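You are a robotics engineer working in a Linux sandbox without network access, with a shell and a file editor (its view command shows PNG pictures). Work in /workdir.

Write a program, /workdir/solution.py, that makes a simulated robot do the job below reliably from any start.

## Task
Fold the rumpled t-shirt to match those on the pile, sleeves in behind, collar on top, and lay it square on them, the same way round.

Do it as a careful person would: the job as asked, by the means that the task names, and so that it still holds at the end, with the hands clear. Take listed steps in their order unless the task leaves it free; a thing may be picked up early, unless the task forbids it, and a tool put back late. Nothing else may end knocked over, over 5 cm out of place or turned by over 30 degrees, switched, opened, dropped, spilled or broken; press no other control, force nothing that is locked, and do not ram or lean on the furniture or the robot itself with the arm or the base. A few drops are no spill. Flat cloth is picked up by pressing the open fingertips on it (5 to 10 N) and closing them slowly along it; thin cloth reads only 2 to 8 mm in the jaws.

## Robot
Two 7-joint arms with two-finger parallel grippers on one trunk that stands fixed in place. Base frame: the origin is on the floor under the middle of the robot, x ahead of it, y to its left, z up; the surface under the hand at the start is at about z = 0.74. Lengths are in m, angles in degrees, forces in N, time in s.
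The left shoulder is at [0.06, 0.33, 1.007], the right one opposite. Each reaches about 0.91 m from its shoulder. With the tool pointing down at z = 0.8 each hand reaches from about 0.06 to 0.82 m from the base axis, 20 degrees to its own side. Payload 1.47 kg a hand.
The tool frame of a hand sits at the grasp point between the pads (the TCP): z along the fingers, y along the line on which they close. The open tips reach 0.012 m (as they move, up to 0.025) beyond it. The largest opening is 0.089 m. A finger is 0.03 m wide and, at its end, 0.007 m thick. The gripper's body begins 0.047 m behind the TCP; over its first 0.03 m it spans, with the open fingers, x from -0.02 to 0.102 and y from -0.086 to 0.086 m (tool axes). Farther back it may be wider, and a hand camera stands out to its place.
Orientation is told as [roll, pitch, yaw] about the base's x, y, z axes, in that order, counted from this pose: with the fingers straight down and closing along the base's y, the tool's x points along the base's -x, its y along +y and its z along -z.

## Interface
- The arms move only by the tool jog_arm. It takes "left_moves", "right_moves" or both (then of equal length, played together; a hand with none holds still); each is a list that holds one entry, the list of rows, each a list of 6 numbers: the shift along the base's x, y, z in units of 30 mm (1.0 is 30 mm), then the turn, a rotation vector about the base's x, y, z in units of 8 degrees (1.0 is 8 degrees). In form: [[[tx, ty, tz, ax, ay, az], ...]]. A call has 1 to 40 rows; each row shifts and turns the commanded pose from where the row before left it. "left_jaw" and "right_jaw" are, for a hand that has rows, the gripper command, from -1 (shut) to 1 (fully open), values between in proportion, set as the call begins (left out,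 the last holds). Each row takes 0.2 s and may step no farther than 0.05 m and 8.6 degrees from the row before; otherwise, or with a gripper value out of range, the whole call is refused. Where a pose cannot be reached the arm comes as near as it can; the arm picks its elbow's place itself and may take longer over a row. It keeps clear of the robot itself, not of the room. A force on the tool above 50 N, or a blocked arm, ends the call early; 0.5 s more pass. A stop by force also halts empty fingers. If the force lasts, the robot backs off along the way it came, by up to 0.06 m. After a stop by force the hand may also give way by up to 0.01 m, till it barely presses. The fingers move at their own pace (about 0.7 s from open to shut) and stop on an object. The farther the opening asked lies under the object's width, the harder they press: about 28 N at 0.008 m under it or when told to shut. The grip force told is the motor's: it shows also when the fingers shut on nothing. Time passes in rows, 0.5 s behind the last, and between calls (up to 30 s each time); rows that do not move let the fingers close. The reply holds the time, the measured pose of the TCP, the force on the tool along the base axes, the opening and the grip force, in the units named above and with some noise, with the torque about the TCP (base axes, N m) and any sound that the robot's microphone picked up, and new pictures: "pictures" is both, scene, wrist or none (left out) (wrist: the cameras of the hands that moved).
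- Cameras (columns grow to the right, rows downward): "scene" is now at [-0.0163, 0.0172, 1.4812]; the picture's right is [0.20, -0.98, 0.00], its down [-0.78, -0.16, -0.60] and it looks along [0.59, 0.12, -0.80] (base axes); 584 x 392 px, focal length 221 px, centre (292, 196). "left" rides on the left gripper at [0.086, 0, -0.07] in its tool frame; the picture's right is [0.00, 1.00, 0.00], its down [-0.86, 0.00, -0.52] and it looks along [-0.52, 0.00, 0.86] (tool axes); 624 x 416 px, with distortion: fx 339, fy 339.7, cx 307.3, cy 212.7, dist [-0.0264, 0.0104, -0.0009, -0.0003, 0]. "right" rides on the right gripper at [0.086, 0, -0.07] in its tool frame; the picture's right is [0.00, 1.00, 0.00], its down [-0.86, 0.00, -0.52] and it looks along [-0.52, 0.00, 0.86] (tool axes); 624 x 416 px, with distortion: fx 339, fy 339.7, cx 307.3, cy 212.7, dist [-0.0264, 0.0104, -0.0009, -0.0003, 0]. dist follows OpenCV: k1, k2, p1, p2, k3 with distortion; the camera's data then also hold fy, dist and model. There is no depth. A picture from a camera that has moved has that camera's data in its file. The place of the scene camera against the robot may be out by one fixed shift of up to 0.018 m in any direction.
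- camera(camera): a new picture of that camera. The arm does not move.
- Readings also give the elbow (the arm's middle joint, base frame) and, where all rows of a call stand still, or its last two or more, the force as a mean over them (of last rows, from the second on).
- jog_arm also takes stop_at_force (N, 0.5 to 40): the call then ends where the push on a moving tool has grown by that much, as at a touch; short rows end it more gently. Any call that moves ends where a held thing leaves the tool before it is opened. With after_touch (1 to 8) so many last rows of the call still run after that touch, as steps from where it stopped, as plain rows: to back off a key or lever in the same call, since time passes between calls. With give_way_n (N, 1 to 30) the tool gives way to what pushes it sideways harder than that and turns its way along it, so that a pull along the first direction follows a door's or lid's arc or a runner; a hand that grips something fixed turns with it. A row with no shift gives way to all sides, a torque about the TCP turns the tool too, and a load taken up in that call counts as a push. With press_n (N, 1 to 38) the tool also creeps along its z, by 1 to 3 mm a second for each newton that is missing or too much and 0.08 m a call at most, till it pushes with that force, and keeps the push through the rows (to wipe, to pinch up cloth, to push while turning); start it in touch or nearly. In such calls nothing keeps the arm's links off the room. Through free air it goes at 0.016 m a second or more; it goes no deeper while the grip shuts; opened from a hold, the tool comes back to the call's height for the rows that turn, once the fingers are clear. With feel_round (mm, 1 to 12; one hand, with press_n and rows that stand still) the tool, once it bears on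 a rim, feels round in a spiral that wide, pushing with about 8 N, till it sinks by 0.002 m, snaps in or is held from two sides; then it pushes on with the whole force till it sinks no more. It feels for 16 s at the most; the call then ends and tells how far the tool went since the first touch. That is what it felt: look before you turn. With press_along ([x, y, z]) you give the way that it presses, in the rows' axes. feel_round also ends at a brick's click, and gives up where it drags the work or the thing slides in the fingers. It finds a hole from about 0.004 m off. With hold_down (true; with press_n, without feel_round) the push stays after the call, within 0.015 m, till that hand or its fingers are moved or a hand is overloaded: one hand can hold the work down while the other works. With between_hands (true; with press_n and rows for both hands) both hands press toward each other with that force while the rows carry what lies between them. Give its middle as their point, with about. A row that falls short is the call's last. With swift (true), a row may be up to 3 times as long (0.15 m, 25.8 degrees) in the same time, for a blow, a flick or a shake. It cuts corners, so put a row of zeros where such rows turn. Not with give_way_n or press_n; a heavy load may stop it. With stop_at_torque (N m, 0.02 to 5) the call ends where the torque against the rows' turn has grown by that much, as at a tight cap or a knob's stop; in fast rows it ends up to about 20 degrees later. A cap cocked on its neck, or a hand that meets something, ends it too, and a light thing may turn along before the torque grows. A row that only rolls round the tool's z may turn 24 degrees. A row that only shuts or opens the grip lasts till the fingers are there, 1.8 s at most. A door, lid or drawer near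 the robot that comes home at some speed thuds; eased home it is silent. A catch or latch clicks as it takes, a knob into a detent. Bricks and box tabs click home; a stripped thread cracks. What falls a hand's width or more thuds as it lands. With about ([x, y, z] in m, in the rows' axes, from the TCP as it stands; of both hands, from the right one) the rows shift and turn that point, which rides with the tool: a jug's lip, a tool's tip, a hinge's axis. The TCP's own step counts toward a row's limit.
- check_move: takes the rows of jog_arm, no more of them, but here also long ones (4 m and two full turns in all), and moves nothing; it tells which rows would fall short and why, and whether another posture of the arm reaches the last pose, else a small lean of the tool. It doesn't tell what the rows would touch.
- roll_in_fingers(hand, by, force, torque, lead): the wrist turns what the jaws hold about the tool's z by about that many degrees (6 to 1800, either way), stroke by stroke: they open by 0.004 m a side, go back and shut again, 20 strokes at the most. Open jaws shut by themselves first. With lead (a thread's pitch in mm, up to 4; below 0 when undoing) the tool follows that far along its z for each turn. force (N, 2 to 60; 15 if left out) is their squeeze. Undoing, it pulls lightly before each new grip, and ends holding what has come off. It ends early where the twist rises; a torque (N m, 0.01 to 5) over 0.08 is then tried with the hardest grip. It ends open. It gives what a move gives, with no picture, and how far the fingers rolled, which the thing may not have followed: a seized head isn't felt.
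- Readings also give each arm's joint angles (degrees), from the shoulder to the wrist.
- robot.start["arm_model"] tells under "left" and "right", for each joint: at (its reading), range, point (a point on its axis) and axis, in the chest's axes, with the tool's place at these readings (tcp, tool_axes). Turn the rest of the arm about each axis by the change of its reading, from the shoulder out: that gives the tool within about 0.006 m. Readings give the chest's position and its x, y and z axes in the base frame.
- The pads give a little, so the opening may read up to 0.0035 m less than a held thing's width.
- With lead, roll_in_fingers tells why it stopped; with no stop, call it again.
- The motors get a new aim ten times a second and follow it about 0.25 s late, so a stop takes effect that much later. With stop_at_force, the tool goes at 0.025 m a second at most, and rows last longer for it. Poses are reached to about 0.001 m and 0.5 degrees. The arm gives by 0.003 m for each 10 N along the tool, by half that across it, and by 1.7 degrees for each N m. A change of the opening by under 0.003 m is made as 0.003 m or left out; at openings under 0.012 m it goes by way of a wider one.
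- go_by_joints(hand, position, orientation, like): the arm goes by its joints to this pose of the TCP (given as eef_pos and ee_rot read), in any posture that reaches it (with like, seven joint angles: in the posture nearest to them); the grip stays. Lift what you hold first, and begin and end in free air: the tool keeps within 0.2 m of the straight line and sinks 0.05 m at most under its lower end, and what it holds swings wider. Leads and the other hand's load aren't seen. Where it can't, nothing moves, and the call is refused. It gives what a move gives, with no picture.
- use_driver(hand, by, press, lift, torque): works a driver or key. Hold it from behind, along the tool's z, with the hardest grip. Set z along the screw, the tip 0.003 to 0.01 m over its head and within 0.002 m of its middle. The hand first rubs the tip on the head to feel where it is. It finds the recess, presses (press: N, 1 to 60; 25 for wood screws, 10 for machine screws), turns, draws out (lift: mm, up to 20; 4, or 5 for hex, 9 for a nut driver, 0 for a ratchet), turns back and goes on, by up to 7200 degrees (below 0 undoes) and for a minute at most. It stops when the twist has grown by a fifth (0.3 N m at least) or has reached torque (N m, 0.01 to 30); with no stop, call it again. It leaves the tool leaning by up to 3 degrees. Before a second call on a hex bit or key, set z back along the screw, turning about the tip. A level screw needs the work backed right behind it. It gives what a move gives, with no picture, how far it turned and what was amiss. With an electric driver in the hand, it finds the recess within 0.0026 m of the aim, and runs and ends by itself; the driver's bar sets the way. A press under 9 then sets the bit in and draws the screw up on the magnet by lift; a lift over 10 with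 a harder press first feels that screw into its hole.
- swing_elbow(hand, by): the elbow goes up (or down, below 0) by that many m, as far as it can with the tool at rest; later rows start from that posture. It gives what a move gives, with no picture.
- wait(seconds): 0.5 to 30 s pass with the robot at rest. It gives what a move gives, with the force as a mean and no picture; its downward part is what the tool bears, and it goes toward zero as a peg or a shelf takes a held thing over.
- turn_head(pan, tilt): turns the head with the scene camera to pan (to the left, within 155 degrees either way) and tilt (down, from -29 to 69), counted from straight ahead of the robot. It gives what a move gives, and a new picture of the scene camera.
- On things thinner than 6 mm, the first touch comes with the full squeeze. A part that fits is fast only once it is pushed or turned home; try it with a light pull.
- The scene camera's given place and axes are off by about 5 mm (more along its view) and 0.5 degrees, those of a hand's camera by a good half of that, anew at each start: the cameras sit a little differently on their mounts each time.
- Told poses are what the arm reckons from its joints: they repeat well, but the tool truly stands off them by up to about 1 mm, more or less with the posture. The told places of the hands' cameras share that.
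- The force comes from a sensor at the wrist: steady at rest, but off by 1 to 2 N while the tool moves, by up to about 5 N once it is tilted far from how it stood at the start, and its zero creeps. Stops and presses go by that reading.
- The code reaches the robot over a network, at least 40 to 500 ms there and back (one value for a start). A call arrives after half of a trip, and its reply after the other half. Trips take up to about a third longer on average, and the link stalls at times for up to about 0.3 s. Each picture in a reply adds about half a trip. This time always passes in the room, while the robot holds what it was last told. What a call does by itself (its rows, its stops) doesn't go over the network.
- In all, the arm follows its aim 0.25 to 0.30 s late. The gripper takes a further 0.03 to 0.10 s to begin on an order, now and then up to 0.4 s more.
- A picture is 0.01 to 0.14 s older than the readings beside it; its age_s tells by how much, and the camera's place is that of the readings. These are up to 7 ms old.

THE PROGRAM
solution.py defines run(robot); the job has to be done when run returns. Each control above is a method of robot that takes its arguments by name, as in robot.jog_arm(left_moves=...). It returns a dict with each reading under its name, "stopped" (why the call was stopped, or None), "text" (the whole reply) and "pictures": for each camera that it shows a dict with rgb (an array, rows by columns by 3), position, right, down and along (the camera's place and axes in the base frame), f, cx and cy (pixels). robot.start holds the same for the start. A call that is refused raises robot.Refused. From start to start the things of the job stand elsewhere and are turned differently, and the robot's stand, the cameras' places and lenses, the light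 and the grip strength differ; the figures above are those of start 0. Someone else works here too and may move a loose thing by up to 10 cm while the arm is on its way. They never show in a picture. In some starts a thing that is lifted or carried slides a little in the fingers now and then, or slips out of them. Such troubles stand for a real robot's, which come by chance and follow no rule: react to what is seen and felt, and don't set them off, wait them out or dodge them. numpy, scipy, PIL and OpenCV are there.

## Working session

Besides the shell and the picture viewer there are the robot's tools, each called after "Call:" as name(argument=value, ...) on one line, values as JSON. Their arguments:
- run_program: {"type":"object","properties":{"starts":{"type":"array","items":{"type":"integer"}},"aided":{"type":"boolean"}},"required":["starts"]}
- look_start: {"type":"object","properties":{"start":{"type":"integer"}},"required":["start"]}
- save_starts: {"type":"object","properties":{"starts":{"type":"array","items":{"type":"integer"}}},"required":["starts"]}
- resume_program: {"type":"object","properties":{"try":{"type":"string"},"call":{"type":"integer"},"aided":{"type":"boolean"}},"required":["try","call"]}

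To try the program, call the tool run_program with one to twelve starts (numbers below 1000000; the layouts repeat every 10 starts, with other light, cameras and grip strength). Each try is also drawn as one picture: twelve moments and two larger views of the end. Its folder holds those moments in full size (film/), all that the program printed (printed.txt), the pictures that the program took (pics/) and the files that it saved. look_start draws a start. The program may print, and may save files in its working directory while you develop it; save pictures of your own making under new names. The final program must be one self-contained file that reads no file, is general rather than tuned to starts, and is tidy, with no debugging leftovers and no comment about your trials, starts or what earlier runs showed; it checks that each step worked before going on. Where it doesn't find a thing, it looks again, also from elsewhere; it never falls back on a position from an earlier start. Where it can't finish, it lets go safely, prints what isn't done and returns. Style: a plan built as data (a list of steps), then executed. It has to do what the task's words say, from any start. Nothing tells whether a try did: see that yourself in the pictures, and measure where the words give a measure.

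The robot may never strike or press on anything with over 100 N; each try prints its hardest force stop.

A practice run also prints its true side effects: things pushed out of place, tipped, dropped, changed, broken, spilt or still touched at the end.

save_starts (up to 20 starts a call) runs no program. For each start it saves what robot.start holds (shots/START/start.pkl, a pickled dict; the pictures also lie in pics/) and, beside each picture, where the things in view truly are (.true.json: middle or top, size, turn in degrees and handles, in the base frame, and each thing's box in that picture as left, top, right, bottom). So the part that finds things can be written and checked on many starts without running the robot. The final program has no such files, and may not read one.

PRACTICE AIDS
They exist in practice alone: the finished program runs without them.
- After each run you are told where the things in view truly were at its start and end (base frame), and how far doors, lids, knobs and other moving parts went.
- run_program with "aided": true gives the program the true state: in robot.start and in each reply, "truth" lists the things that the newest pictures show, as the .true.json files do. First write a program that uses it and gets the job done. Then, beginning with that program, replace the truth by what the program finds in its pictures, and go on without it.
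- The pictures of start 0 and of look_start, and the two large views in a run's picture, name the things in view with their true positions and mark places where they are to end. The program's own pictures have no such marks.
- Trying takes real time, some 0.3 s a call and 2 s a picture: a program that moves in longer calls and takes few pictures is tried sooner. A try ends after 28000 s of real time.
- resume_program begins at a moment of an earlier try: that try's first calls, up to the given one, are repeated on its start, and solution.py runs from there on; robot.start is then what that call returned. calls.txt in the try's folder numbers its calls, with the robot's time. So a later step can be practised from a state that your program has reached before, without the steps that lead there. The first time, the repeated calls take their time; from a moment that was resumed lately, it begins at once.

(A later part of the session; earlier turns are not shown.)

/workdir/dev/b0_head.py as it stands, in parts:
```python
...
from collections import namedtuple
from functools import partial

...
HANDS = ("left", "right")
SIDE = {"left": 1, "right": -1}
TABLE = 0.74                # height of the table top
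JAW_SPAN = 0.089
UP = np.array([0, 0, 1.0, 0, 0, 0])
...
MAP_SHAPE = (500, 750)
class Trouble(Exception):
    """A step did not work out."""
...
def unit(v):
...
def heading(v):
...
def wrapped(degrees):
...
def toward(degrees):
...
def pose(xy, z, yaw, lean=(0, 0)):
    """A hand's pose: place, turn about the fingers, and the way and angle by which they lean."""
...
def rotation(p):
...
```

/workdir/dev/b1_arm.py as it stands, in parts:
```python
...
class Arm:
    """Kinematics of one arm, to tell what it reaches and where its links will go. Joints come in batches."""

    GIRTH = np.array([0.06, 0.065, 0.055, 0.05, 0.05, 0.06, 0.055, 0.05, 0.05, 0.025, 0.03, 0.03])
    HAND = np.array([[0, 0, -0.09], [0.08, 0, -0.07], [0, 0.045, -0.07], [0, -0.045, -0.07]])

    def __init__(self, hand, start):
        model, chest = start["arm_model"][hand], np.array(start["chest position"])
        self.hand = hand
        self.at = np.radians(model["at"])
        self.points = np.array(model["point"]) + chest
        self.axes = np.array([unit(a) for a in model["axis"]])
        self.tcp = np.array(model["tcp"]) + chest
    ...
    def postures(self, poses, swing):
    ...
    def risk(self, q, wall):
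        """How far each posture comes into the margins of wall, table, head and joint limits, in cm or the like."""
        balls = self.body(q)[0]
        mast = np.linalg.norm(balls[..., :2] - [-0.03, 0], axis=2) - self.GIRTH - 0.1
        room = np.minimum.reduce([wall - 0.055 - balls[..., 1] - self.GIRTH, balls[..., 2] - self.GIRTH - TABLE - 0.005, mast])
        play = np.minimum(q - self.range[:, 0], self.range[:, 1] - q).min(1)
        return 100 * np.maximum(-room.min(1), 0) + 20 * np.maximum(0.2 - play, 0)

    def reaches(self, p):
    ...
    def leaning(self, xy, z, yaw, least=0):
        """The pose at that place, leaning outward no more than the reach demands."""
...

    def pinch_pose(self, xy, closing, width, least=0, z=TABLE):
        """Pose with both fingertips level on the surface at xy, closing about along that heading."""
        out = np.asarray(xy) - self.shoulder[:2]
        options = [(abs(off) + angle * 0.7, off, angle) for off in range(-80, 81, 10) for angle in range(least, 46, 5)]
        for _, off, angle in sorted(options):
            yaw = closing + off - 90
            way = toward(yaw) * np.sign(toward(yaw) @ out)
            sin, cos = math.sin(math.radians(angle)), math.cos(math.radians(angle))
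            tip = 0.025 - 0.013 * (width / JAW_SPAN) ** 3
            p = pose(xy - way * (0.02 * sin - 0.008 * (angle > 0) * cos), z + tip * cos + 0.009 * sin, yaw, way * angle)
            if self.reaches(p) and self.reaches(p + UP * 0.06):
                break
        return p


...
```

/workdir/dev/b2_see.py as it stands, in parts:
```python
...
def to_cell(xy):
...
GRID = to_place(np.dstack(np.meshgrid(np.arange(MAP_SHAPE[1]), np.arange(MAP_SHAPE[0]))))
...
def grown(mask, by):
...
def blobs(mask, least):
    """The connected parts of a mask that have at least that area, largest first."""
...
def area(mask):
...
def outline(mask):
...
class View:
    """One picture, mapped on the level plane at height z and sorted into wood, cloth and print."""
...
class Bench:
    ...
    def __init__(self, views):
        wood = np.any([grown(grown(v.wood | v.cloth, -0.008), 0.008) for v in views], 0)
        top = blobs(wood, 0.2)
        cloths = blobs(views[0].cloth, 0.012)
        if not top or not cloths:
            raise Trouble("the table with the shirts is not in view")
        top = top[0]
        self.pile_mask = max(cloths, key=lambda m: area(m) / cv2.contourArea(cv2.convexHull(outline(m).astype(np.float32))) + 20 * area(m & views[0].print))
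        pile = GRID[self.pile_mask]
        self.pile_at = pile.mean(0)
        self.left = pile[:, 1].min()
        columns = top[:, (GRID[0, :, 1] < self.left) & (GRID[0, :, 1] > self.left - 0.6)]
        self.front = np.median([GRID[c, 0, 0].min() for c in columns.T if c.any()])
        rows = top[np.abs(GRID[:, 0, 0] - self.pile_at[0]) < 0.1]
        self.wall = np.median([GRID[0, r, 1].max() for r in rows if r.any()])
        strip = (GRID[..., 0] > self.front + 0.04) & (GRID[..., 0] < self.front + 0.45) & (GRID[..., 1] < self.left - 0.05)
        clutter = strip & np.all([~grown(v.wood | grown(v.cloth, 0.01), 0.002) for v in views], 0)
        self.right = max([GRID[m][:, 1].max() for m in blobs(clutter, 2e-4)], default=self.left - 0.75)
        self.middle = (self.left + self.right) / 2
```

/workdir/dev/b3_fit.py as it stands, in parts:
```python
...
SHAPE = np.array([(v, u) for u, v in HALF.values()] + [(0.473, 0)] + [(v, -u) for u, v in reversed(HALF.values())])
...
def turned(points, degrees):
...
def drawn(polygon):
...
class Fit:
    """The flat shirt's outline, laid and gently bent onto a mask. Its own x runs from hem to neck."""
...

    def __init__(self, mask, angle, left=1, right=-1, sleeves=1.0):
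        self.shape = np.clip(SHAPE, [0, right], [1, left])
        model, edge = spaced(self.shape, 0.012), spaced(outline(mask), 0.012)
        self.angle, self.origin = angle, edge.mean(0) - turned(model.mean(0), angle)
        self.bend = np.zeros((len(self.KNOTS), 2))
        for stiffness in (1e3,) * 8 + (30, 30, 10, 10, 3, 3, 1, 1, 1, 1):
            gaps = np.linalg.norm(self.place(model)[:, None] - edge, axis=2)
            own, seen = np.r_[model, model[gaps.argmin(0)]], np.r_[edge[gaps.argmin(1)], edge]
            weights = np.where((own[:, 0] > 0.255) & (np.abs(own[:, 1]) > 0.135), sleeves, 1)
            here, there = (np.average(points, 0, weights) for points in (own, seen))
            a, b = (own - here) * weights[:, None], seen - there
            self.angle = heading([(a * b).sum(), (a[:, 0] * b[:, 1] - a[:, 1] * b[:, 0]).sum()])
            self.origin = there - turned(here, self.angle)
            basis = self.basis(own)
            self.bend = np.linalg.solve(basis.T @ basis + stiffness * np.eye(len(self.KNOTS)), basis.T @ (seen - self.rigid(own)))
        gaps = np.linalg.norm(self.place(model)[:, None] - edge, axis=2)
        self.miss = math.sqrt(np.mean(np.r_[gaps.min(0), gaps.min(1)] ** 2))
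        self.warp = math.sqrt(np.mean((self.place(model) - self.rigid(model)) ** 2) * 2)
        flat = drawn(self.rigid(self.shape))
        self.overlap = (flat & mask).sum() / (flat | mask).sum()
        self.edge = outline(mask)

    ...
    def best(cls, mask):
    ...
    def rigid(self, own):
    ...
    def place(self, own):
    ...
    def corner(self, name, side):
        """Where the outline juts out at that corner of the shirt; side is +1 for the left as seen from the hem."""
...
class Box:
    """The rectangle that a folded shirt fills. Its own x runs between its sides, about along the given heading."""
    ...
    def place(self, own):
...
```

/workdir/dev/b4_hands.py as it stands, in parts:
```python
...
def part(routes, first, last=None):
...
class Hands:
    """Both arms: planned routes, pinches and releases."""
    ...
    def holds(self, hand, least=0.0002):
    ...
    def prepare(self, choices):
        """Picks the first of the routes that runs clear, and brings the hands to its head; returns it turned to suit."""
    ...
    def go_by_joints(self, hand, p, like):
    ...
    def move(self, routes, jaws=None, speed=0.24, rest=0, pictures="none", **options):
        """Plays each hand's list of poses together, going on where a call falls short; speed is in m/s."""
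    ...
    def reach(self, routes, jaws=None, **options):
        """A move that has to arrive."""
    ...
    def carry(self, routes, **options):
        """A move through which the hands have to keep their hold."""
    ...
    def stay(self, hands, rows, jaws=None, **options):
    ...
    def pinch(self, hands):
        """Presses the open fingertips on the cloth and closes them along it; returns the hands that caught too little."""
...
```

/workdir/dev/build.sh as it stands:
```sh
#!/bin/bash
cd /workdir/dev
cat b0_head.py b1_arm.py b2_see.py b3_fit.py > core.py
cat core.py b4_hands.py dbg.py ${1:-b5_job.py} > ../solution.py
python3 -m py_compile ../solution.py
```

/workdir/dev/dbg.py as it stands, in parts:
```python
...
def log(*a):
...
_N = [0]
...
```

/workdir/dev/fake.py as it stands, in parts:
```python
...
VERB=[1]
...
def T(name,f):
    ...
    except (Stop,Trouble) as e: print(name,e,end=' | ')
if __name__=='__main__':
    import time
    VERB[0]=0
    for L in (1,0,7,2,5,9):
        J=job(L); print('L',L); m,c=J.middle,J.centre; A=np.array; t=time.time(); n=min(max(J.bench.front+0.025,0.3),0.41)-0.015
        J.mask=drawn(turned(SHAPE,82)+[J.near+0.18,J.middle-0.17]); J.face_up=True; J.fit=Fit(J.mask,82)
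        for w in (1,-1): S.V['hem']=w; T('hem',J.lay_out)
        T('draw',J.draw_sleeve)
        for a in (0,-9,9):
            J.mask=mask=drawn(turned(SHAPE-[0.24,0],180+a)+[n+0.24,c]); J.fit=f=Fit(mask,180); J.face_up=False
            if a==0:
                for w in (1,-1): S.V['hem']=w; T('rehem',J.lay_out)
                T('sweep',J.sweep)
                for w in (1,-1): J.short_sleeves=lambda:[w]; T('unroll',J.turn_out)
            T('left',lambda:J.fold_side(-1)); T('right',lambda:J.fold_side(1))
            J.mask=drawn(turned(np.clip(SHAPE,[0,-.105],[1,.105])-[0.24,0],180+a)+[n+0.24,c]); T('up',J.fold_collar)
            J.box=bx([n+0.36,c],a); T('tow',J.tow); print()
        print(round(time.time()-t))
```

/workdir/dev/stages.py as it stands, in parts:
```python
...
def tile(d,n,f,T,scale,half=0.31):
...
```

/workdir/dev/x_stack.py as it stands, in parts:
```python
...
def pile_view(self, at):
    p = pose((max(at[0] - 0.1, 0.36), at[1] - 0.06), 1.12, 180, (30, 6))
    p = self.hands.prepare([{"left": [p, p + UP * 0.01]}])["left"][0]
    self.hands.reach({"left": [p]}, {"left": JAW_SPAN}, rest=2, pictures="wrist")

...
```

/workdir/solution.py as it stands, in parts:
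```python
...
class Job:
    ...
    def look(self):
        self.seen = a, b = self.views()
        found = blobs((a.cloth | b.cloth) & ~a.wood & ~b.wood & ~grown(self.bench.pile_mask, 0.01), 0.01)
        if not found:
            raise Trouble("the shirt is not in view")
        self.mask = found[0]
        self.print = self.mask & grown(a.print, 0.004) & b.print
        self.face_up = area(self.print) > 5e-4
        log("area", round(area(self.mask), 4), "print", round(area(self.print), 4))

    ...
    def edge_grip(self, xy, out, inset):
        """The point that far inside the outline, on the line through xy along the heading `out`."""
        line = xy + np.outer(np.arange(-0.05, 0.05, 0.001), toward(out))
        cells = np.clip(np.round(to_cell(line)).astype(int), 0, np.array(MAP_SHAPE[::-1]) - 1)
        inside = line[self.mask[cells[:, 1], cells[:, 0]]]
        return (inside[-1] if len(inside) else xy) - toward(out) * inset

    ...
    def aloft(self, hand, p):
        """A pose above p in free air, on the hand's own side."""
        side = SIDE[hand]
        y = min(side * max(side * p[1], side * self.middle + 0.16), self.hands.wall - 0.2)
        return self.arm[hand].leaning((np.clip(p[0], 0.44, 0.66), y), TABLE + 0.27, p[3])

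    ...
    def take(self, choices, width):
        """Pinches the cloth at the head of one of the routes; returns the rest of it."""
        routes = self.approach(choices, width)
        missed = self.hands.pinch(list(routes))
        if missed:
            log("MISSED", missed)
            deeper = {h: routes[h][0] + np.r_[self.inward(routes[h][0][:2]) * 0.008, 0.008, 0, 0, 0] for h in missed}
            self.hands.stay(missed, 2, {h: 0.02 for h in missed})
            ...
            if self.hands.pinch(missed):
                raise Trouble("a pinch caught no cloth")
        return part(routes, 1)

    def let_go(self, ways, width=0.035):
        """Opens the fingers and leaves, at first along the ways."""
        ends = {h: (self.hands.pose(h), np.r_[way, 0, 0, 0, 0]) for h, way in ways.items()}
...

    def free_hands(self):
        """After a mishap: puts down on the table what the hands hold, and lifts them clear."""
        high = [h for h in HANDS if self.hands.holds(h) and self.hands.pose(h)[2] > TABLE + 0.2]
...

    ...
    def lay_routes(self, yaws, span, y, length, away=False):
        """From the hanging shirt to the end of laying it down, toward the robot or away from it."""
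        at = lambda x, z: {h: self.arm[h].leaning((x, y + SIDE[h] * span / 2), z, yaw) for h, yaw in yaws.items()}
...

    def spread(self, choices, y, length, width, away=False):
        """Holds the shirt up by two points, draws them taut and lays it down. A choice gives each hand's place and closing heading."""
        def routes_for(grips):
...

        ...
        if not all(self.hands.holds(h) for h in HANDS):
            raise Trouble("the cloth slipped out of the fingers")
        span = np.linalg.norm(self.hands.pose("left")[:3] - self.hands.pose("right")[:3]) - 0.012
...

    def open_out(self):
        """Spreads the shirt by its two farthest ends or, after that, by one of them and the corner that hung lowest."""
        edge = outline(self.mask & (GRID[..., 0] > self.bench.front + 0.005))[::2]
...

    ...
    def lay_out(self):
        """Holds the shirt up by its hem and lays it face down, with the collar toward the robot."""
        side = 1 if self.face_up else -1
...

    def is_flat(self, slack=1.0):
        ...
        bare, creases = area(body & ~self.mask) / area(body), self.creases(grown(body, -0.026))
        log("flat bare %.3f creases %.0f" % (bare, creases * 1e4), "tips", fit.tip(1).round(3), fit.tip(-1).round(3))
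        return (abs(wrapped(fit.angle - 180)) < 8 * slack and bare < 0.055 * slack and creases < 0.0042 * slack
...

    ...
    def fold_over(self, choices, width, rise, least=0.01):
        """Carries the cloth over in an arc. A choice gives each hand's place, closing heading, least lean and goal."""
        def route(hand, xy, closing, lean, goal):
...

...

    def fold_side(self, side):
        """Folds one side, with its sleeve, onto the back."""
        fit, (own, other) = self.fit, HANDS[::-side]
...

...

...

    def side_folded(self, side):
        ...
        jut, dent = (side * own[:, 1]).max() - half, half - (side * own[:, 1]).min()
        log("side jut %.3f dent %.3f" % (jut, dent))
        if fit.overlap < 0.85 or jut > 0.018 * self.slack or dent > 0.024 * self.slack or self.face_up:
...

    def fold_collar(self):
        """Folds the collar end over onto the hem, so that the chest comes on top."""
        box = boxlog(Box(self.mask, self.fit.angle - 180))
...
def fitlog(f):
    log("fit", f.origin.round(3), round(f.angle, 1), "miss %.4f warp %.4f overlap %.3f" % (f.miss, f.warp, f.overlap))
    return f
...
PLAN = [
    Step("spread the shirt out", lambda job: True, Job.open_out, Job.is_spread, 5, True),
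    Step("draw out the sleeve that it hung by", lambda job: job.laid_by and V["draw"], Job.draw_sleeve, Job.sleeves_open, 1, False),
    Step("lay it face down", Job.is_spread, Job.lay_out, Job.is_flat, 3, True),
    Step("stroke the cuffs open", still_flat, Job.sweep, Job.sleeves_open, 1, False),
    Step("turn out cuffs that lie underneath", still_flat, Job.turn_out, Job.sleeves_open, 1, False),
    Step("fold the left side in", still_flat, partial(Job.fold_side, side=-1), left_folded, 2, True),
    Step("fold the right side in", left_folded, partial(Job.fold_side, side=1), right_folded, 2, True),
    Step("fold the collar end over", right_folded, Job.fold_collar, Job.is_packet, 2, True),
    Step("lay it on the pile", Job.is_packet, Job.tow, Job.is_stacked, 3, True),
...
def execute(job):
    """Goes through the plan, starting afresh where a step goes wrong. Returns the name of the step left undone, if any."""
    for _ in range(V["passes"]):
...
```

View /workdir/runs/033_start1/film.png

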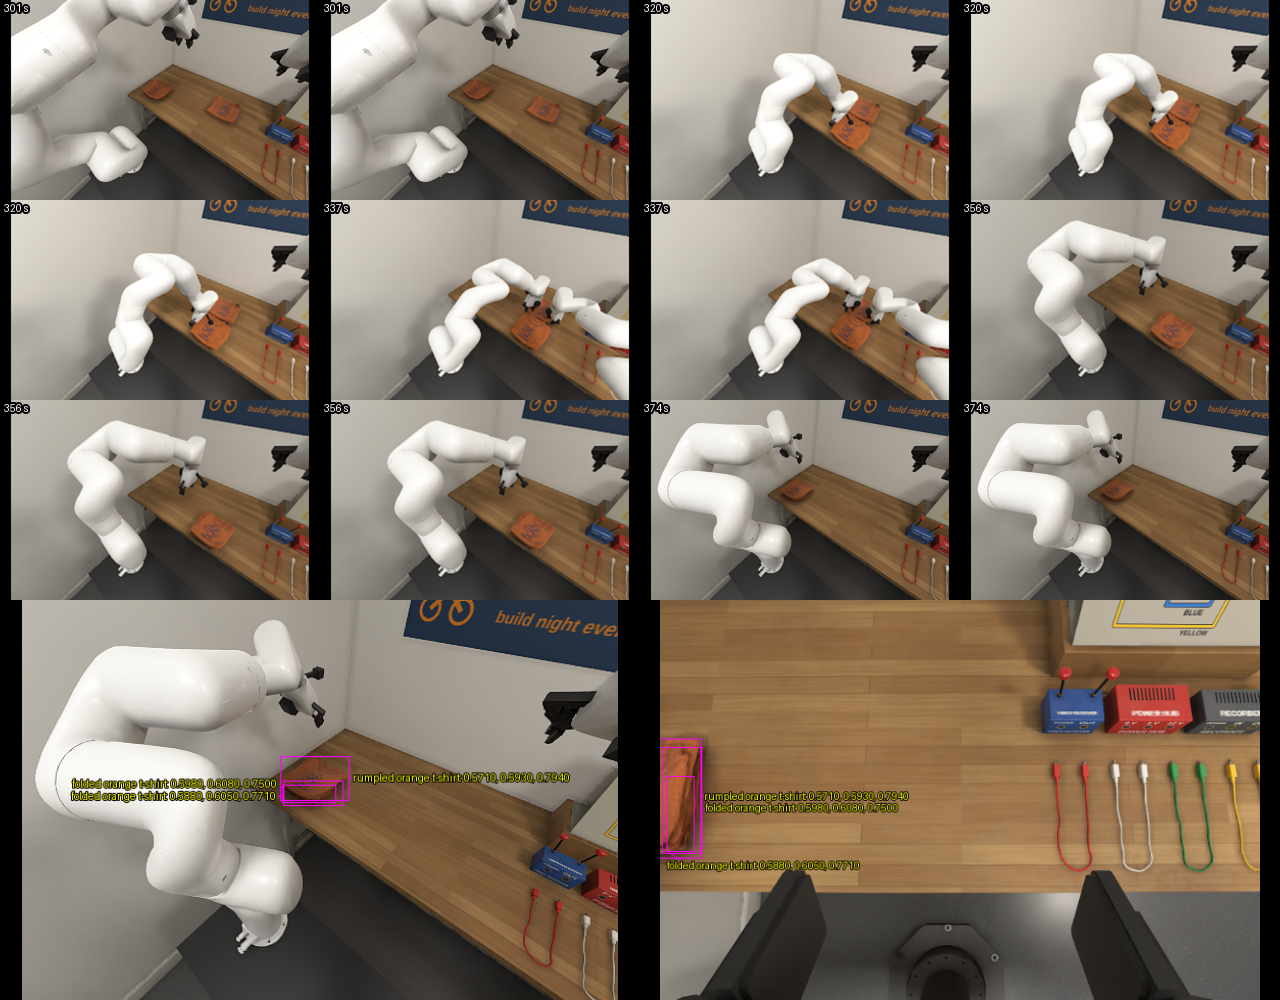

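```bash
cd /workdir/dev && python3 - <<'EOF'
import re
s=open('b1_arm.py').read()
s=s.replace('''    HAND = np.array(''','''    WALL_GAP = np.array([0.055] * 5 + [0.02] * 7)
    HAND = np.array(''')
s=s.replace("wall - 0.055 - balls[..., 1] - self.GIRTH","wall - self.WALL_GAP - balls[..., 1] - self.GIRTH")
s=s.replace('''    def pinch_pose(self''','''    def holding(self, xy, z, yaw):
        """The pose that has the fingertips at that place."""
        p = self.leaning(xy, z + 0.02, yaw)
        p[:3] = np.r_[xy, z] - rotation(p).apply([0, 0, -0.02])
        return p

    def pinch_pose(self''')
open('b1_arm.py','w').write(s)
s=open('b3_fit.py').read()
s=s.replace(", sleeves=1.0):","):").replace('''            weights = np.where((own[:, 0] > 0.255) & (np.abs(own[:, 1]) > 0.135), sleeves, 1)
''','''            weights = np.where((own[:, 0] > 0.255) & (np.abs(own[:, 1]) > 0.135), 0.3, 1)
''')
s+='''
    def region(self, margin):
        return drawn(self.place(np.array([[1, 1], [1, -1], [-1, -1], [-1, 1]]) * (self.size / 2 + margin)))
'''
open('b3_fit.py','w').write(s)
s=open('b2_see.py').read()
s=s.replace("self.pile_mask = max(","pile = max(").replace("pile = GRID[self.pile_mask]\n        self.pile_at = pile.mean(0)\n        self.left = pile[:, 1].min()","self.pile_at = GRID[pile].mean(0)\n        self.left = GRID[pile][:, 1].min()")
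open('b2_see.py','w').write(s)
EOF
cat > b5_job.py <<'EOF'

# ---------------------------------------------------------------- the job

NARROW, WIDE = 0.03, 0.045   # openings for a pinch at a flat edge and on thick cloth
PILE_TOP = TABLE + 0.041


class Job:
    def __init__(self, robot):
        self.hands = Hands(robot)
        self.arm = self.hands.arm
        self.near, self.middle = 0.33, 0.03
        self.slack = 1.0
        self.laid_by = None
        self.on_pile = False

    # ---- looking

    def views(self, back):
        for h in HANDS:
            p = pose((self.near + 0.01 - back, self.middle + SIDE[h] * (0.17 + back)), 1.3 + back, 180, (42, 0))
            swings = np.array([0, -0.05, 0.05, -0.1, 0.1])
            q = self.arm[h].postures(np.tile(p, (len(swings), 1)), swings)
            self.hands.go_by_joints(h, p, q[np.argmin(self.arm[h].risk(q, self.hands.wall - 0.03) + np.abs(swings))])
        pictures = self.hands.stay(HANDS, 1, {h: JAW_SPAN for h in HANDS}, pictures="wrist")["pictures"]
        return [View(pictures[h]) for h in HANDS]

    def search(self, find):
        """Runs a finder on new pictures and, if it finds nothing, on pictures from elsewhere."""
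        try:
            return find(self.views(0))
        except Trouble:
            return find(self.views(0.06))

    def survey(self):
        self.bench = b = self.search(Bench)
        self.hands.wall, self.near, self.middle = b.wall, max(b.front + 0.02, 0.33), b.middle
        self.centre = float(np.clip(0, b.right + 0.3, b.left - 0.3))
        self.pile_at = b.pile_at
        log("bench", np.round([b.front, b.wall, b.left, b.right], 3))
        self.look_at_pile()
        self.home, self.width = self.pile, self.pile.size[1] + 0.009
        if self.pile.own(GRID[self.print].mean(0))[0] > 0:
            raise Trouble("the pile does not lie with its collars away from the robot")
        self.look()

    def look(self):
        self.search(self.find_shirt)

    def look_at_pile(self):
        """Looks from close by where the pile stands aside, else with both cameras."""
        if self.pile_at[1] > self.middle + 0.3:
            p = pose((max(self.pile_at[0] - 0.1, 0.36), self.pile_at[1] - 0.06), 1.12, 180, (30, 6))
            with suppress(Trouble):
                route = self.hands.prepare([{"left": [p, p + UP * 0.01]}])
                reply = self.hands.reach(part(route, 0, 1), {"left": JAW_SPAN}, rest=2, pictures="wrist")
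                return self.find_pile([View(reply["pictures"]["left"])])
        self.search(self.find_pile)

    def look_at_both(self):
        self.look_at_pile()
        self.search(self.find_shirt)

    def find_shirt(self, views):
        a, b = views
        found = blobs((a.cloth | b.cloth) & ~a.wood & ~b.wood & ~self.pile.region(0.02), 0.01)
        if not found:
            raise Trouble("the shirt is not in view")
        self.note(views, found[0])

    def find_pile(self, views):
        views = [View(v.camera, PILE_TOP + (0.005 if self.on_pile else -0.011)) for v in views]
        cloth = np.any([v.cloth for v in views], 0) & np.all([v.cloth | ~v.seen for v in views], 0)
        found = blobs(cloth & (GRID[..., 0] < self.pile_at[0] + 0.15), 0.02)
        if not found:
            raise Trouble("the pile is not in view")
        self.note(views, min(found, key=lambda m: np.linalg.norm(GRID[m].mean(0) - self.pile_at)))
        self.pile = Box(self.mask, 0)
        self.pile_at = self.pile.middle
        boxlog("pile", self, self.pile)

    def note(self, views, mask):
        self.seen, self.mask = views, mask
        self.print = mask & grown(views[0].print, 0.004) & views[-1].print
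        self.face_up = area(self.print) > 3.5e-4
        log("area", round(area(self.mask), 4), "print", round(area(self.print), 4))

    def creases(self, region):
        return np.mean([view.creases(region & grown(self.mask, -0.014)) for view in self.seen])

    def inward(self, xy):
        near = self.mask & (np.linalg.norm(GRID - xy, axis=2) < 0.05)
        return unit(GRID[near if near.any() else self.mask].mean(0) - xy)

    def bulk(self, xy):
        return area(self.mask & (np.linalg.norm(GRID - xy, axis=2) < 0.08))

    def edge_grip(self, xy, out, inset):
        """The point that far inside the outline, on the line through xy along the heading `out`."""
        line = xy + np.outer(np.arange(-0.05, 0.05, 0.001), toward(out))
        cells = np.clip(np.round(to_cell(line)).astype(int), 0, np.array(MAP_SHAPE[::-1]) - 1)
        inside = line[self.mask[cells[:, 1], cells[:, 0]]]
        return (inside[-1] if len(inside) else xy) - toward(out) * inset

    # ---- handling

    def aloft(self, hand, p):
        """A pose above p in free air, on the hand's own side."""
        side = SIDE[hand]
        y = min(side * max(side * p[1], side * self.middle + 0.16), self.hands.wall - 0.2)
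        return self.arm[hand].leaning((np.clip(p[0], 0.44, 0.66), y), TABLE + 0.27, p[3])

    def approach(self, choices, width):
        """Picks one of the routes and brings the fingers over its head; returns it."""
        whole = lambda h, r: [self.aloft(h, r[0]), r[0] + UP * 0.06, *r, r[-1] + UP * 0.06, self.aloft(h, r[-1])]
        routes = self.hands.prepare({h: whole(h, r) for h, r in routes.items()} for routes in choices)
        self.hands.reach(part(routes, 0, 2), {h: width for h in routes}, speed=0.45)
        return part(routes, 2, -2)

    def take(self, choices, width):
        """Pinches the cloth at the head of one of the routes; returns the rest of it."""
        routes = self.approach(choices, width)
        self.hands.reach({h: [r[0] + UP * 0.008] for h, r in routes.items()})
        self.laid_by = None
        missed = self.hands.pinch(list(routes))
        if missed:
            log("MISSED", missed)
            deeper = {h: routes[h][0] + np.r_[self.inward(routes[h][0][:2]) * 0.008, 0.008, 0, 0, 0] for h in missed}
            self.hands.stay(missed, 2, {h: 0.02 for h in missed})
            self.hands.reach({h: [routes[h][0] + UP * 0.03] for h in missed})
            self.hands.reach({h: [p + UP * 0.03, p + UP * 0.03, p] for h, p in deeper.items()}, {h: width + 0.012 for h in missed})
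            if self.hands.pinch(missed):
                raise Trouble("a pinch caught no cloth")
        return part(routes, 1)

    def let_go(self, ways, width=0.035):
        """Opens the fingers and leaves, at first along the ways."""
        ends = {h: (self.hands.pose(h), np.r_[way, 0, 0, 0, 0]) for h, way in ways.items()}
        self.hands.move({h: [p, p, p + on + UP * 0.005, p + on + UP * 0.06] for h, (p, on) in ends.items()}, {h: width for h in ways})
        self.hands.reach({h: [self.aloft(h, p)] for h, (p, _) in ends.items()}, speed=0.45)

    def free_hands(self):
        """After a mishap: puts down on the table what the hands hold, and lifts them clear."""
        high = [h for h in HANDS if self.hands.holds(h) and self.hands.pose(h)[2] > TABLE + 0.2]
        low = [h for h in HANDS if self.hands.pose(h)[2] < TABLE + 0.2]
        if len(high) == 1:
            hand, other = high[0], HANDS[high[0] == "left"]
            p = self.hands.pose(other)
            self.hands.move({other: [self.arm[other].leaning((0.42, self.middle + SIDE[other] * 0.28), 1.2, p[3])]}, {other: WIDE})
            self.hands.move(self.lay_routes({hand: self.hands.pose(hand)[3]}, 0.08, self.middle, 0.46))
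        elif high:
            span = min(np.linalg.norm(self.hands.pose("left")[:3] - self.hands.pose("right")[:3]), 0.3)
            self.hands.move(self.lay_routes({h: self.hands.pose(h)[3] for h in HANDS}, span, self.middle, 0.42))
        if high or low:
            self.let_go({h: (0, 0) for h in high or low})

    # ---- spreading

    def lay_routes(self, yaws, span, y, length, away=False):
        """From the hanging shirt to the end of laying it down, toward the robot or away from it."""
        at = lambda x, z: {h: self.arm[h].leaning((x, y + SIDE[h] * span / 2), z, yaw) for h, yaw in yaws.items()}
        far, high = self.near + length + 0.06, TABLE + length + 0.04
        if away:
            edge, end = max(self.bench.front + 0.005, 0.3), np.clip(self.bench.front + 0.5, 0.77, 0.845)
            stops = [at(0.5, high), at(edge - 0.06, TABLE + 0.52), at(edge + 0.01, TABLE + 0.41), at(end - 0.08, TABLE + 0.09), at(end, TABLE + 0.045)]
        else:
            while not all(self.arm[h].reaches(p) for h, p in at(far, high).items()):
                far -= 0.01
            stops = [at(0.5, high), at(far, high), at(far - 0.07, high - 0.09), at(self.near + 0.1, TABLE + 0.09), at(self.near + 0.02, TABLE + 0.045)]
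        return {h: [s[h] for s in stops] for h in yaws}

    def spread(self, choices, y, length, width, away=False):
        """Holds the shirt up by two points, draws them taut and lays it down. A choice gives each hand's place and closing heading."""
        def routes_for(grips):
            line = grips["left"][0] - grips["right"][0]
            poses = {h: self.arm[h].pinch_pose(xy, closing, width) for h, (xy, closing) in grips.items()}
            lay = self.lay_routes({h: p[3] + wrapped(90 - heading(line)) for h, p in poses.items()}, np.linalg.norm(line), y, length, away)
            return {h: [p, self.arm[h].leaning(p[:2], TABLE + 0.14, p[3]), *lay[h]] for h, p in poses.items()}

        routes = self.take(map(routes_for, choices), width)
        self.hands.carry(part(routes, 0, 2), speed=0.4)
        self.hands.move({h: [self.arm[h].leaning((r[1][0], y + SIDE[h] * 0.33), r[1][2], r[1][3])] for h, r in routes.items()}, stop_at_force=3)
        if not all(self.hands.holds(h) for h in HANDS):
            raise Trouble("the cloth slipped out of the fingers")
        span = np.linalg.norm(self.hands.pose("left")[:3] - self.hands.pose("right")[:3]) - 0.012
        log("span", span)
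        self.hands.carry(self.lay_routes({h: r[1][3] for h, r in routes.items()}, span, y, length, away))
        self.let_go({h: (0.035 if away else -0.02, 0) for h in HANDS}, 0.03 if away else 0.06)

    def open_out(self):
        """Spreads the shirt by its two farthest ends or, after that, by one of them and the corner that hung lowest."""
        edge = outline(self.mask & (GRID[..., 0] > self.bench.front + 0.005))[::2]
        low = edge[edge[:, 0] < self.near + 0.09]
        if self.laid_by is None or not len(low):
            gaps = np.linalg.norm(edge[:, None] - edge, axis=2)
            ends, keep = edge[list(np.unravel_index(gaps.argmax(), gaps.shape))], HANDS
        else:
            old = {h: low[np.argmax(SIDE[h] * low[:, 1] - 0.5 * low[:, 0])] for h in self.laid_by}
            kept = min(old, key=lambda h: self.bulk(old[h]))
            ends = [edge[np.argmax(edge @ [1, 0.2 * SIDE[kept]])], old[kept]]
            keep = [HANDS[kept == "left"]]
        left, right = sorted((p + self.inward(p) * 0.022 for p in ends), key=lambda p: -p[1])
        if len(keep) == 1:
            keep = [HANDS[int(ends[0][1] < ends[1][1])]]
        y = self.middle - 0.05 * sum(SIDE[h] for h in keep)
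        self.spread([{"left": (a, heading(a - b) + turn), "right": (b, heading(a - b) + turn)} for a, b in ((left, right), (right, left)) for turn in (90, 0)], y, 0.42, WIDE)
        self.laid_by = keep

    def is_spread(self):
        self.fit = fit = Fit.best(self.mask)
        hem = np.linalg.norm(fit.corner("hem", 1) - fit.corner("hem", -1))
        fitlog(fit)
        log("hem", round(hem, 3))
        return fit.overlap > 0.69 and hem > 0.255

    def lay_out(self):
        """Holds the shirt up by its hem and lays it face down, with the collar toward the robot."""
        side = 1 if self.face_up else -1
        a, b = (self.fit.corner("hem", s) for s in (side, -side))
        across = heading(a - b)
        down = across + 90 * side
        by_hem = {h: (self.edge_grip(xy - toward(across) * SIDE[h] * 0.011, down, 0.008), down) for h, xy in zip(HANDS, (a, b))}
        by_sides = {h: (self.edge_grip(xy - toward(down) * 0.014, out, 0.008), across) for h, xy, out in zip(HANDS, (a, b), (across, across + 180))}
        self.spread([by_hem, by_sides], self.centre, 0.46, NARROW, away=True)

    def is_flat(self):
        if not self.is_spread() or self.face_up:
            return False
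        fit, slack = self.fit, self.slack
        body = drawn(fit.rigid(np.array([[0, -0.172], [0, 0.172], [0.42, 0.172], [0.42, -0.172]])))
        bare, creases = area(body & ~self.mask) / area(body), self.creases(grown(body, -0.026))
        log("flat bare %.3f creases %.0f" % (bare, creases * 1e4), "tips", fit.tip(1).round(3), fit.tip(-1).round(3))
        return (abs(wrapped(fit.angle - 180)) < 8 * slack and bare < 0.055 * slack and creases < 0.0042 * slack
                and abs(fit.rigid([0.24, 0])[1] - self.centre) < 0.06 and fit.rigid([0.48, 0])[0] > self.bench.front - 0.03)

    # ---- folding

    def fold_over(self, choices, width, rise, least=0.01):
        """Carries the cloth over in an arc. A choice gives each hand's place, closing heading, least lean and goal."""
        def route(hand, xy, closing, lean, goal):
            arm, height = self.arm[hand], max(rise * np.linalg.norm(goal - xy) / 2 - 0.015, least)
            grip = arm.pinch_pose(xy, closing, width, lean)
            arc = (0.08, 0.4), (0.28, 0.85), (0.5, 1), (0.72, 0.85), (0.92, 0.4), (1, 0)
            return [grip] + [arm.leaning(xy + (goal - xy) * f, TABLE + 0.04 + up * height, grip[3], lean) for f, up in arc]

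        routes = self.take(({h: route(h, *grip) for h, grip in grips.items()} for grips in choices), width)
        self.hands.carry(routes, speed=0.16)
        self.let_go({h: unit(r[-1][:2] - r[0][:2]) * 0.015 for h, r in routes.items()}, 0.04)

    def fold_side(self, side):
        """Folds one side, with its sleeve, onto the back."""
        fit, (own, other) = self.fit, HANDS[::-side]
        out, tip = fit.angle + 90 * side, fit.tip(side)
        mirrored = lambda xy: fit.rigid(fit.own(xy) * [1, -1] + [0, side * (self.width + 0.016)])

        def grips(up, slant, lean):
            hem = self.edge_grip(fit.corner("hem", side) + toward(fit.angle) * up, out, 0.008)
            cuff = self.edge_grip(fit.rigid(tip - [0.004, 0]), fit.angle + slant * side, 0.012)
            return {other: (cuff, fit.angle + slant * side, lean, mirrored(cuff)), own: (hem, out, 0, mirrored(hem))}

        choices = (grips(up, *cuff) for up in (0.022, 0.05, 0.08) for cuff in ((50, 25), (50, 35), (35, 35)))
        self.fold_over(choices, NARROW, 0.75, 0.01 if abs(tip[1]) > 0.235 else 0.05)

    def side_folded(self, side):
        half = self.width / 2
        fit = Fit(self.mask, self.fit.angle, half if side > 0 else 1, -half)
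        up, across = (fit.own(fit.edge) * [1, side]).T
        jut, dent = across.max() - half, half - np.percentile(across[(np.abs(up - 0.225) <= 0.175) & (across >= 0)], 5)
        fitlog(fit)
        log("side jut %.3f dent %.3f" % (jut, dent))
        if fit.overlap < 0.85 or jut > 0.018 * self.slack or dent > 0.024 * self.slack or self.face_up:
            return False
        self.fit = fit
        return True

    def fold_collar(self):
        """Folds the collar end over onto the hem, so that the chest comes on top."""
        box = Box(self.mask, wrapped(self.fit.angle - 180))
        own = box.own(box.edge)
        neck, hem = np.percentile(own[:, 0], [0.5, 94])
        sides = lambda a, b: np.percentile(own[(own[:, 0] > a) & (own[:, 0] < b), 1], [20, 80])
        top, bottom, deep = sides(neck + 0.04, neck + 0.09), sides(hem - 0.1, hem - 0.03), 0.036
        log("collar", top, bottom, neck, hem)

        def grip(side, slant):
            y = side * (np.ptp(top) / 2 - 0.012)
            return box.place([neck + deep, top.mean() + y]), box.angle - side * slant, 0, box.place([hem - 0.005 - deep, bottom.mean() + y + side * 0.004])

        self.fold_over(({h: grip(SIDE[h], slant) for h in HANDS} for slant in (25, 0, 45)), 0.036, 0.45)

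    def is_neat(self, box, over):
        """Whether what was last seen is as square as the pile, at most that much larger, and shows the chest."""
        excess = box.size - self.home.size
        return self.face_up and np.all((excess > -0.025 * self.slack) & (excess < over * self.slack)) and box.jut < 0.025 * self.slack

    def is_packet(self):
        self.packet = Box(self.mask, wrapped(self.fit.angle - 180))
        boxlog("packet", self, self.packet)
        return self.is_neat(self.packet, 0.025)

    # ---- stacking

    def slide_pile(self, way, angle):
        """Pushes the pile sideways along the way, with the open fingers against its side, and leaves it at that angle."""
        pile, shift = self.pile, way[-1] - self.pile.middle
        side = 1 if shift[1] > 0 else -1
        ahead = 0.004 - 0.11 * np.clip(shift[0] / max(abs(shift[1]), 0.01), -0.4, 0.4)

        def pusher(middle, turn, gap=0.0):
            xy = middle + turned([ahead, -side * (self.home.size[1] / 2 + 0.017 + gap)], turn)
            return pose(xy, TABLE + 0.017, 90 + turn - side * self.home.flare, (0, 8))

        route = [pusher(pile.middle, pile.angle, 0.03 if side > 0 else 0.012)] + [pusher(xy + [V["gain"] * shift[0], 0], angle) for xy in way]
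        log("slide", np.round(route, 3)[:, :4].tolist())
        routes = self.approach([{"left": route}], JAW_SPAN)
        self.hands.reach(part(routes, 0, 1), stop_at_force=8)
        try:
            self.hands.reach(part(routes, 1), speed=0.14)
        finally:
            self.pile_at = way[-1] + self.hands.pose("left")[:2] - route[-1][:2]
        self.let_go({"left": (0, -side * 0.012)}, JAW_SPAN)

    def station(self):
        """Where the pile has to stand to take the folded shirt: just before its fold."""
        xy = self.packet.place([-self.packet.size[0] / 2 - 0.16, 0])
        return np.array([min(xy[0], self.home.middle[0]), xy[1]])

    def fetch_pile(self):
        goal = self.station()
        self.look_at_pile()
        if self.pile_is_home(0.12):
            self.home = self.pile
        self.slide_pile([xy for xy in (goal + [0, 0.24], goal) if xy[1] < self.pile_at[1] - 0.1 or xy is goal], self.packet.angle)

    def pile_is_fetched(self):
        off = self.pile.middle - self.station()
        log("station off", off.round(3))
        return abs(off[0]) < 0.05 and abs(off[1]) < 0.03 and abs(self.pile.angle - self.packet.angle) < 10 and self.is_packet()

    def stack(self):
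        """Draws the folded shirt onto the pile by both corners of its fold."""
        packet, pile = self.packet, self.pile

        def route(hand, closing):
            arm, out = self.arm[hand], toward(packet.angle + 139 * SIDE[hand])
            rays = packet.edge - packet.middle
            xy = packet.edge[np.argmax(rays @ out - 3 * np.abs(rays @ turned(out, 90)))] - out * 0.02
            grip = arm.pinch_pose(xy, packet.angle + closing * SIDE[hand], WIDE) + UP * 0.006
            (end, y), yaw = packet.own(xy), grip[3] + pile.angle - packet.angle
            over = (0.12, 0.05), (0, 0.055), (-0.06, 0.04), (end, 0.022)
            return [grip, arm.holding(xy, TABLE + 0.06, grip[3])] + [arm.holding(pile.place([x, y]), PILE_TOP + z, yaw) for x, z in over]

        routes = self.take(({h: route(h, closing) for h in HANDS} for closing in (139, 160, 180)), WIDE)
        self.on_pile = True
        self.hands.carry(routes, speed=0.16)
        self.let_go({h: (0, 0) for h in HANDS})

    def is_stacked(self):
        return self.on_pile and self.is_neat(self.pile, 0.035)

    def return_pile(self):
        self.slide_pile([self.home.middle], self.home.angle)

    def pile_is_home(self, within=0.03):
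        return np.linalg.norm(self.pile.middle - self.home.middle) < within and abs(self.pile.angle - self.home.angle) < 15

    def take_off(self):
        """Lifts the shirt off the pile and lets it down on the table."""
        xy = self.pile_at
        spot = (xy[0] + 0.28, self.centre) if xy[1] < self.middle + 0.3 else (0.58, self.centre)

        def routes_for(closing):
            arm = self.arm["left"]
            grip = arm.pinch_pose(xy, closing, WIDE, z=PILE_TOP + 0.02)
            return {"left": [grip] + [arm.leaning(at, TABLE + z, grip[3]) for at, z in ((xy, 0.56), (spot, 0.56), (spot, 0.08))]}

        self.hands.carry(self.take(map(routes_for, (90, 0)), WIDE))
        self.let_go({"left": (0, 0)})
        self.on_pile = False

    def attempt(self, step):
        log("STEP", step.name)
        try:
            step.act(self)
        except Trouble as trouble:
            log("TROUBLE", trouble)
            self.free_hands()
        step.see(self)


def fitlog(f):
    log("fit", f.origin.round(3), round(f.angle, 1), "miss %.4f warp %.4f overlap %.3f" % (f.miss, f.warp, f.overlap))


def boxlog(name, job, b):
    mark = b.own(GRID[job.print].mean(0)).round(3) if job.print.any() else None
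    log(name, b.middle.round(3), b.size.round(3), "angle %.1f flare %.1f jut %.3f" % (b.angle, b.flare, b.jut), "print %.4f" % area(job.print), mark,
        "creases %.0f" % (job.creases(~grown(job.print, 0.012)) * 1e4))


# A step is tried while the shirt is ready for it and until it is done; `see` is the look that follows each try.
Step = namedtuple("Step", "name ready act see done tries")
always = lambda job: True
left_folded, right_folded = (partial(Job.side_folded, side=s) for s in (-1, 1))
SPREAD = Step("spread the shirt out", always, Job.open_out, Job.look, Job.is_spread, 6)
RETURN = Step("slide the pile back", always, Job.return_pile, Job.look_at_pile, Job.pile_is_home, 3)
PLAN = [
    SPREAD,
    Step("lay it face down", Job.is_spread, Job.lay_out, Job.look, Job.is_flat, 2),
    Step("fold the left side in", Job.is_flat, partial(Job.fold_side, side=-1), Job.look, left_folded, 2),
    Step("fold the right side in", left_folded, partial(Job.fold_side, side=1), Job.look, right_folded, 2),
    Step("fold the collar end over", right_folded, Job.fold_collar, Job.look, Job.is_packet, 2),
    Step("slide the pile up to it", Job.is_packet, Job.fetch_pile, Job.look_at_both, Job.pile_is_fetched, 3),
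    Step("draw it onto the pile", lambda job: not job.on_pile, Job.stack, Job.look_at_pile, Job.is_stacked, 1),
    RETURN,
    Step("leave it neat on the pile", always, None, None, Job.is_stacked, 0),
]
AFRESH = [
    Step("take the shirt off the pile", always, Job.take_off, Job.look_at_pile, lambda job: not job.on_pile, 3),
    RETURN,
]


def work(job, steps):
    """Does the steps in turn. Returns the first that could not be done and whether it had all its tries, or None."""
    for step in steps:
        tries = 0
        while not step.done(job):
            if tries == step.tries or not step.ready(job):
                return step, tries == step.tries
            job.attempt(step)
            tries += 1
            if _N[0] > V["calls"]:
                raise Trouble("enough")


def execute(job):
    """Goes through the plan, starting afresh where a step goes wrong. Returns the name of the step left undone, if any."""
    for passes_left in reversed(range(V["passes"])):
        failed = work(job, PLAN)
        if not failed:
            return None
        step, stuck = failed
        log("AFRESH", step.name)
        if not passes_left or work(job, AFRESH):
            break
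        job.slack += 0.1
        job.look()
        if stuck:
            job.attempt(SPREAD)
    work(job, [RETURN])
    return step.name


V = dict(passes=3, calls=330, gain=0.15)


def run(robot):
    try:
        log("variant", V)
        job = Job(robot)
        job.survey()
        log("END", execute(job))
    except Exception:
        import traceback
        log("ERR", traceback.format_exc())
EOF
sed -i 's/^from functools import partial/from contextlib import suppress\nfrom functools import partial/' b0_head.py && ./build.sh && python3 - <<'EOF'
import re
s=open('/workdir/dev/fake.py').read()
s=s[:s.index("if __name__")]+'''if __name__=='__main__':
    import time
    VERB[0]=0
    for L in (1,0,6,7,2,3,5,9):
        J=job(L); print('L',L); m,c=J.middle,J.centre; A=np.array; t=time.time(); end=np.clip(J.bench.front+0.5,.77,.845); n=end-0.455
        J.home=J.pile; J.home.flare=2.9; J.pile_at=J.pile.middle; J.look_at_pile=lambda:None
        J.mask=drawn(turned(SHAPE,82)+[J.near+0.18,J.middle-0.17]); J.face_up=True; J.fit=Fit(J.mask,82)
        T('hem',J.lay_out)
        for a in (0,-6,6):
            J.mask=mask=drawn(turned(SHAPE-[0.24,0],180+a)+[n+0.24,c]); J.fit=f=Fit(mask,180); J.face_up=False
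            if a==0: T('rehem',J.lay_out)
            T('left',lambda:J.fold_side(-1)); T('right',lambda:J.fold_side(1))
            J.mask=drawn(turned(np.clip(SHAPE,[0,-.105],[1,.105])-[0.24,0],180+a)+[n+0.24,c]); T('up',J.fold_collar)
            J.packet=bx([n+0.37,c],a); J.pile=J.home; J.pile_at=J.pile.middle; T('fetch',J.fetch_pile)
            if a==0: T('offhome',J.take_off)
            J.pile=bx(J.station(),a); J.pile_at=J.pile.middle; T('stack',J.stack); T('back',J.return_pile); T('off',J.take_off); print()
        print(round(time.time()-t))
'''
open('/workdir/dev/fake.py','w').write(s)
EOF
python3 fake.py
```

```text
L 1
hem 0.0 | rehem 0.0 | left 4.2/1.1 | right 9.0/9.8/5.8/3.0/7.6/0.0 | up 0.0 | fetch 0.8 | offhome 0.0 | stack 0.0 | back 0.0 | off 0.0 | 
left 6.7/4.5/5.8/5.4/3.2/4.9/4.0/1.9/3.6 | right 0.1 | up 0.0 | fetch 0.8 | stack 0.0 | back 0.0 | off 0.0 | 
left 1.1 | right 21.4/80.5/19.8/6.3/90.9/6.6/5.0/90.0/5.8 | up 0.0 | fetch 0.8 | stack 0.0 | back 0.0 | off 0.0 | 
4
L 0
hem 0.0 | rehem 0.0 | left 4.0/3.0/0.0 | right 4.0/3.0/2.5/3.0/2.2/2.2/2.3/1.6/1.6 | up 0.0 | fetch 0.8 | offhome 0.0 | stack 0.0 | back 0.0 | off 0.0 | 
left 6.6/6.6/6.1/4.9/5.3/5.3/4.5/4.3/4.1 | right 0.4 | up 0.0 | fetch 0.8 | stack 0.0 | back 0.0 | off 0.0 | 
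left 0.4 | right 7.5/6.6/6.1/6.1/5.3/5.3/4.4/4.2/4.1 | up 0.0 | fetch 0.8 | stack 0.0 | back 0.0 | off 0.0 | 
4
L 6
hem 0.0 | rehem 0.0 | left 4.2/1.1 | right 9.0/9.8/5.8/3.0/7.6/0.0 | up 0.0 | fetch 0.8 | offhome 0.0 | stack 0.0 | back 0.0 | off 0.0 | 
left 6.7/4.5/5.8/5.4/3.2/4.9/4.0/1.9/3.6 | right 0.1 | up 0.0 | fetch 0.8 | stack 0.0 | back 0.0 | off 0.0 | 
left 1.1 | right 21.4/80.5/19.8/6.3/90.9/6.6/5.0/90.0/5.8 | up 0.0 | fetch 0.8 | stack 0.0 | back 0.0 | off 0.0 | 
4
L 7
hem 0.0 | rehem 0.0 | left 1.1 | right 0.0 | up 0.0 | fetch 0.8 | offhome 0.0 | stack 0.0 | back 0.0 | off 0.0 | 
left 3.2/2.1/3.4/2.5/1.3 | right 0.0 | up 0.0 | fetch 0.8 | stack 0.0 | back 0.0 | off 0.0 | 
left 0.0 | right 3.5/7.6/0.1 | up 0.0 | fetch 0.8 | stack 0.0 | back 0.0 | off 0.0 | 
3
L 2
hem 0.0 | rehem 0.0 | left 0.0 | right 0.0 | up 0.0 | fetch 0.8 | offhome 0.0 | stack 0.0 | back 0.0 | off 0.0 | 
left 1.5 | right 0.0 | up 0.0 | fetch 0.8 | stack 0.0 | back 0.0 | off 0.0 | 
left 0.0 | right 1.4 | up 0.0 | fetch 0.8 | stack 0.0 | back 0.0 | off 0.0 | 
2
L 3
hem 0.0 | rehem 0.0 | left 0.0 | right 0.0 | up 0.0 | fetch 0.8 | offhome 0.0 | stack 0.0 | back 0.0 | off 0.0 | 
left 1.5/6.5/1.8/0.5 | right 0.0 | up 0.0 | fetch 0.8 | stack 0.0 | back 0.0 | off 0.0 | 
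left 0.0 | right 1.5 | up 0.0 | fetch 0.8 | stack 0.0 | back 0.0 | off 0.0 | 
2
L 5
hem 0.0 | rehem 0.0 | left 0.0 | right 1.0 | up 0.0 | fetch 0.8 | offhome 0.0 | stack 0.0 | back 0.0 | off 0.0 | 
left 3.5/11.7/0.0 | right 0.0 | up 0.0 | fetch 0.8 | stack 0.0 | back 0.0 | off 0.0 | 
left 0.0 | right 3.2/2.7/3.3/2.3/1.2 | up 0.0 | fetch 0.8 | stack 0.0 | back 0.0 | off 0.0 | 
2
L 9
hem 0.0 | rehem 0.0 | left 0.0 | right 0.0 | up 0.0 | fetch 0.8 | offhome 0.0 | stack 0.0 | back 0.0 | off 0.0 | 
left 1.0 | right 0.0 | up 0.0 | fetch 0.8 | stack 0.0 | back 0.0 | off 0.0 | 
left 0.0 | right 1.7/1.1 | up 0.0 | fetch 0.8 | stack 0.0 | back 0.0 | off 0.0 | 
2
```

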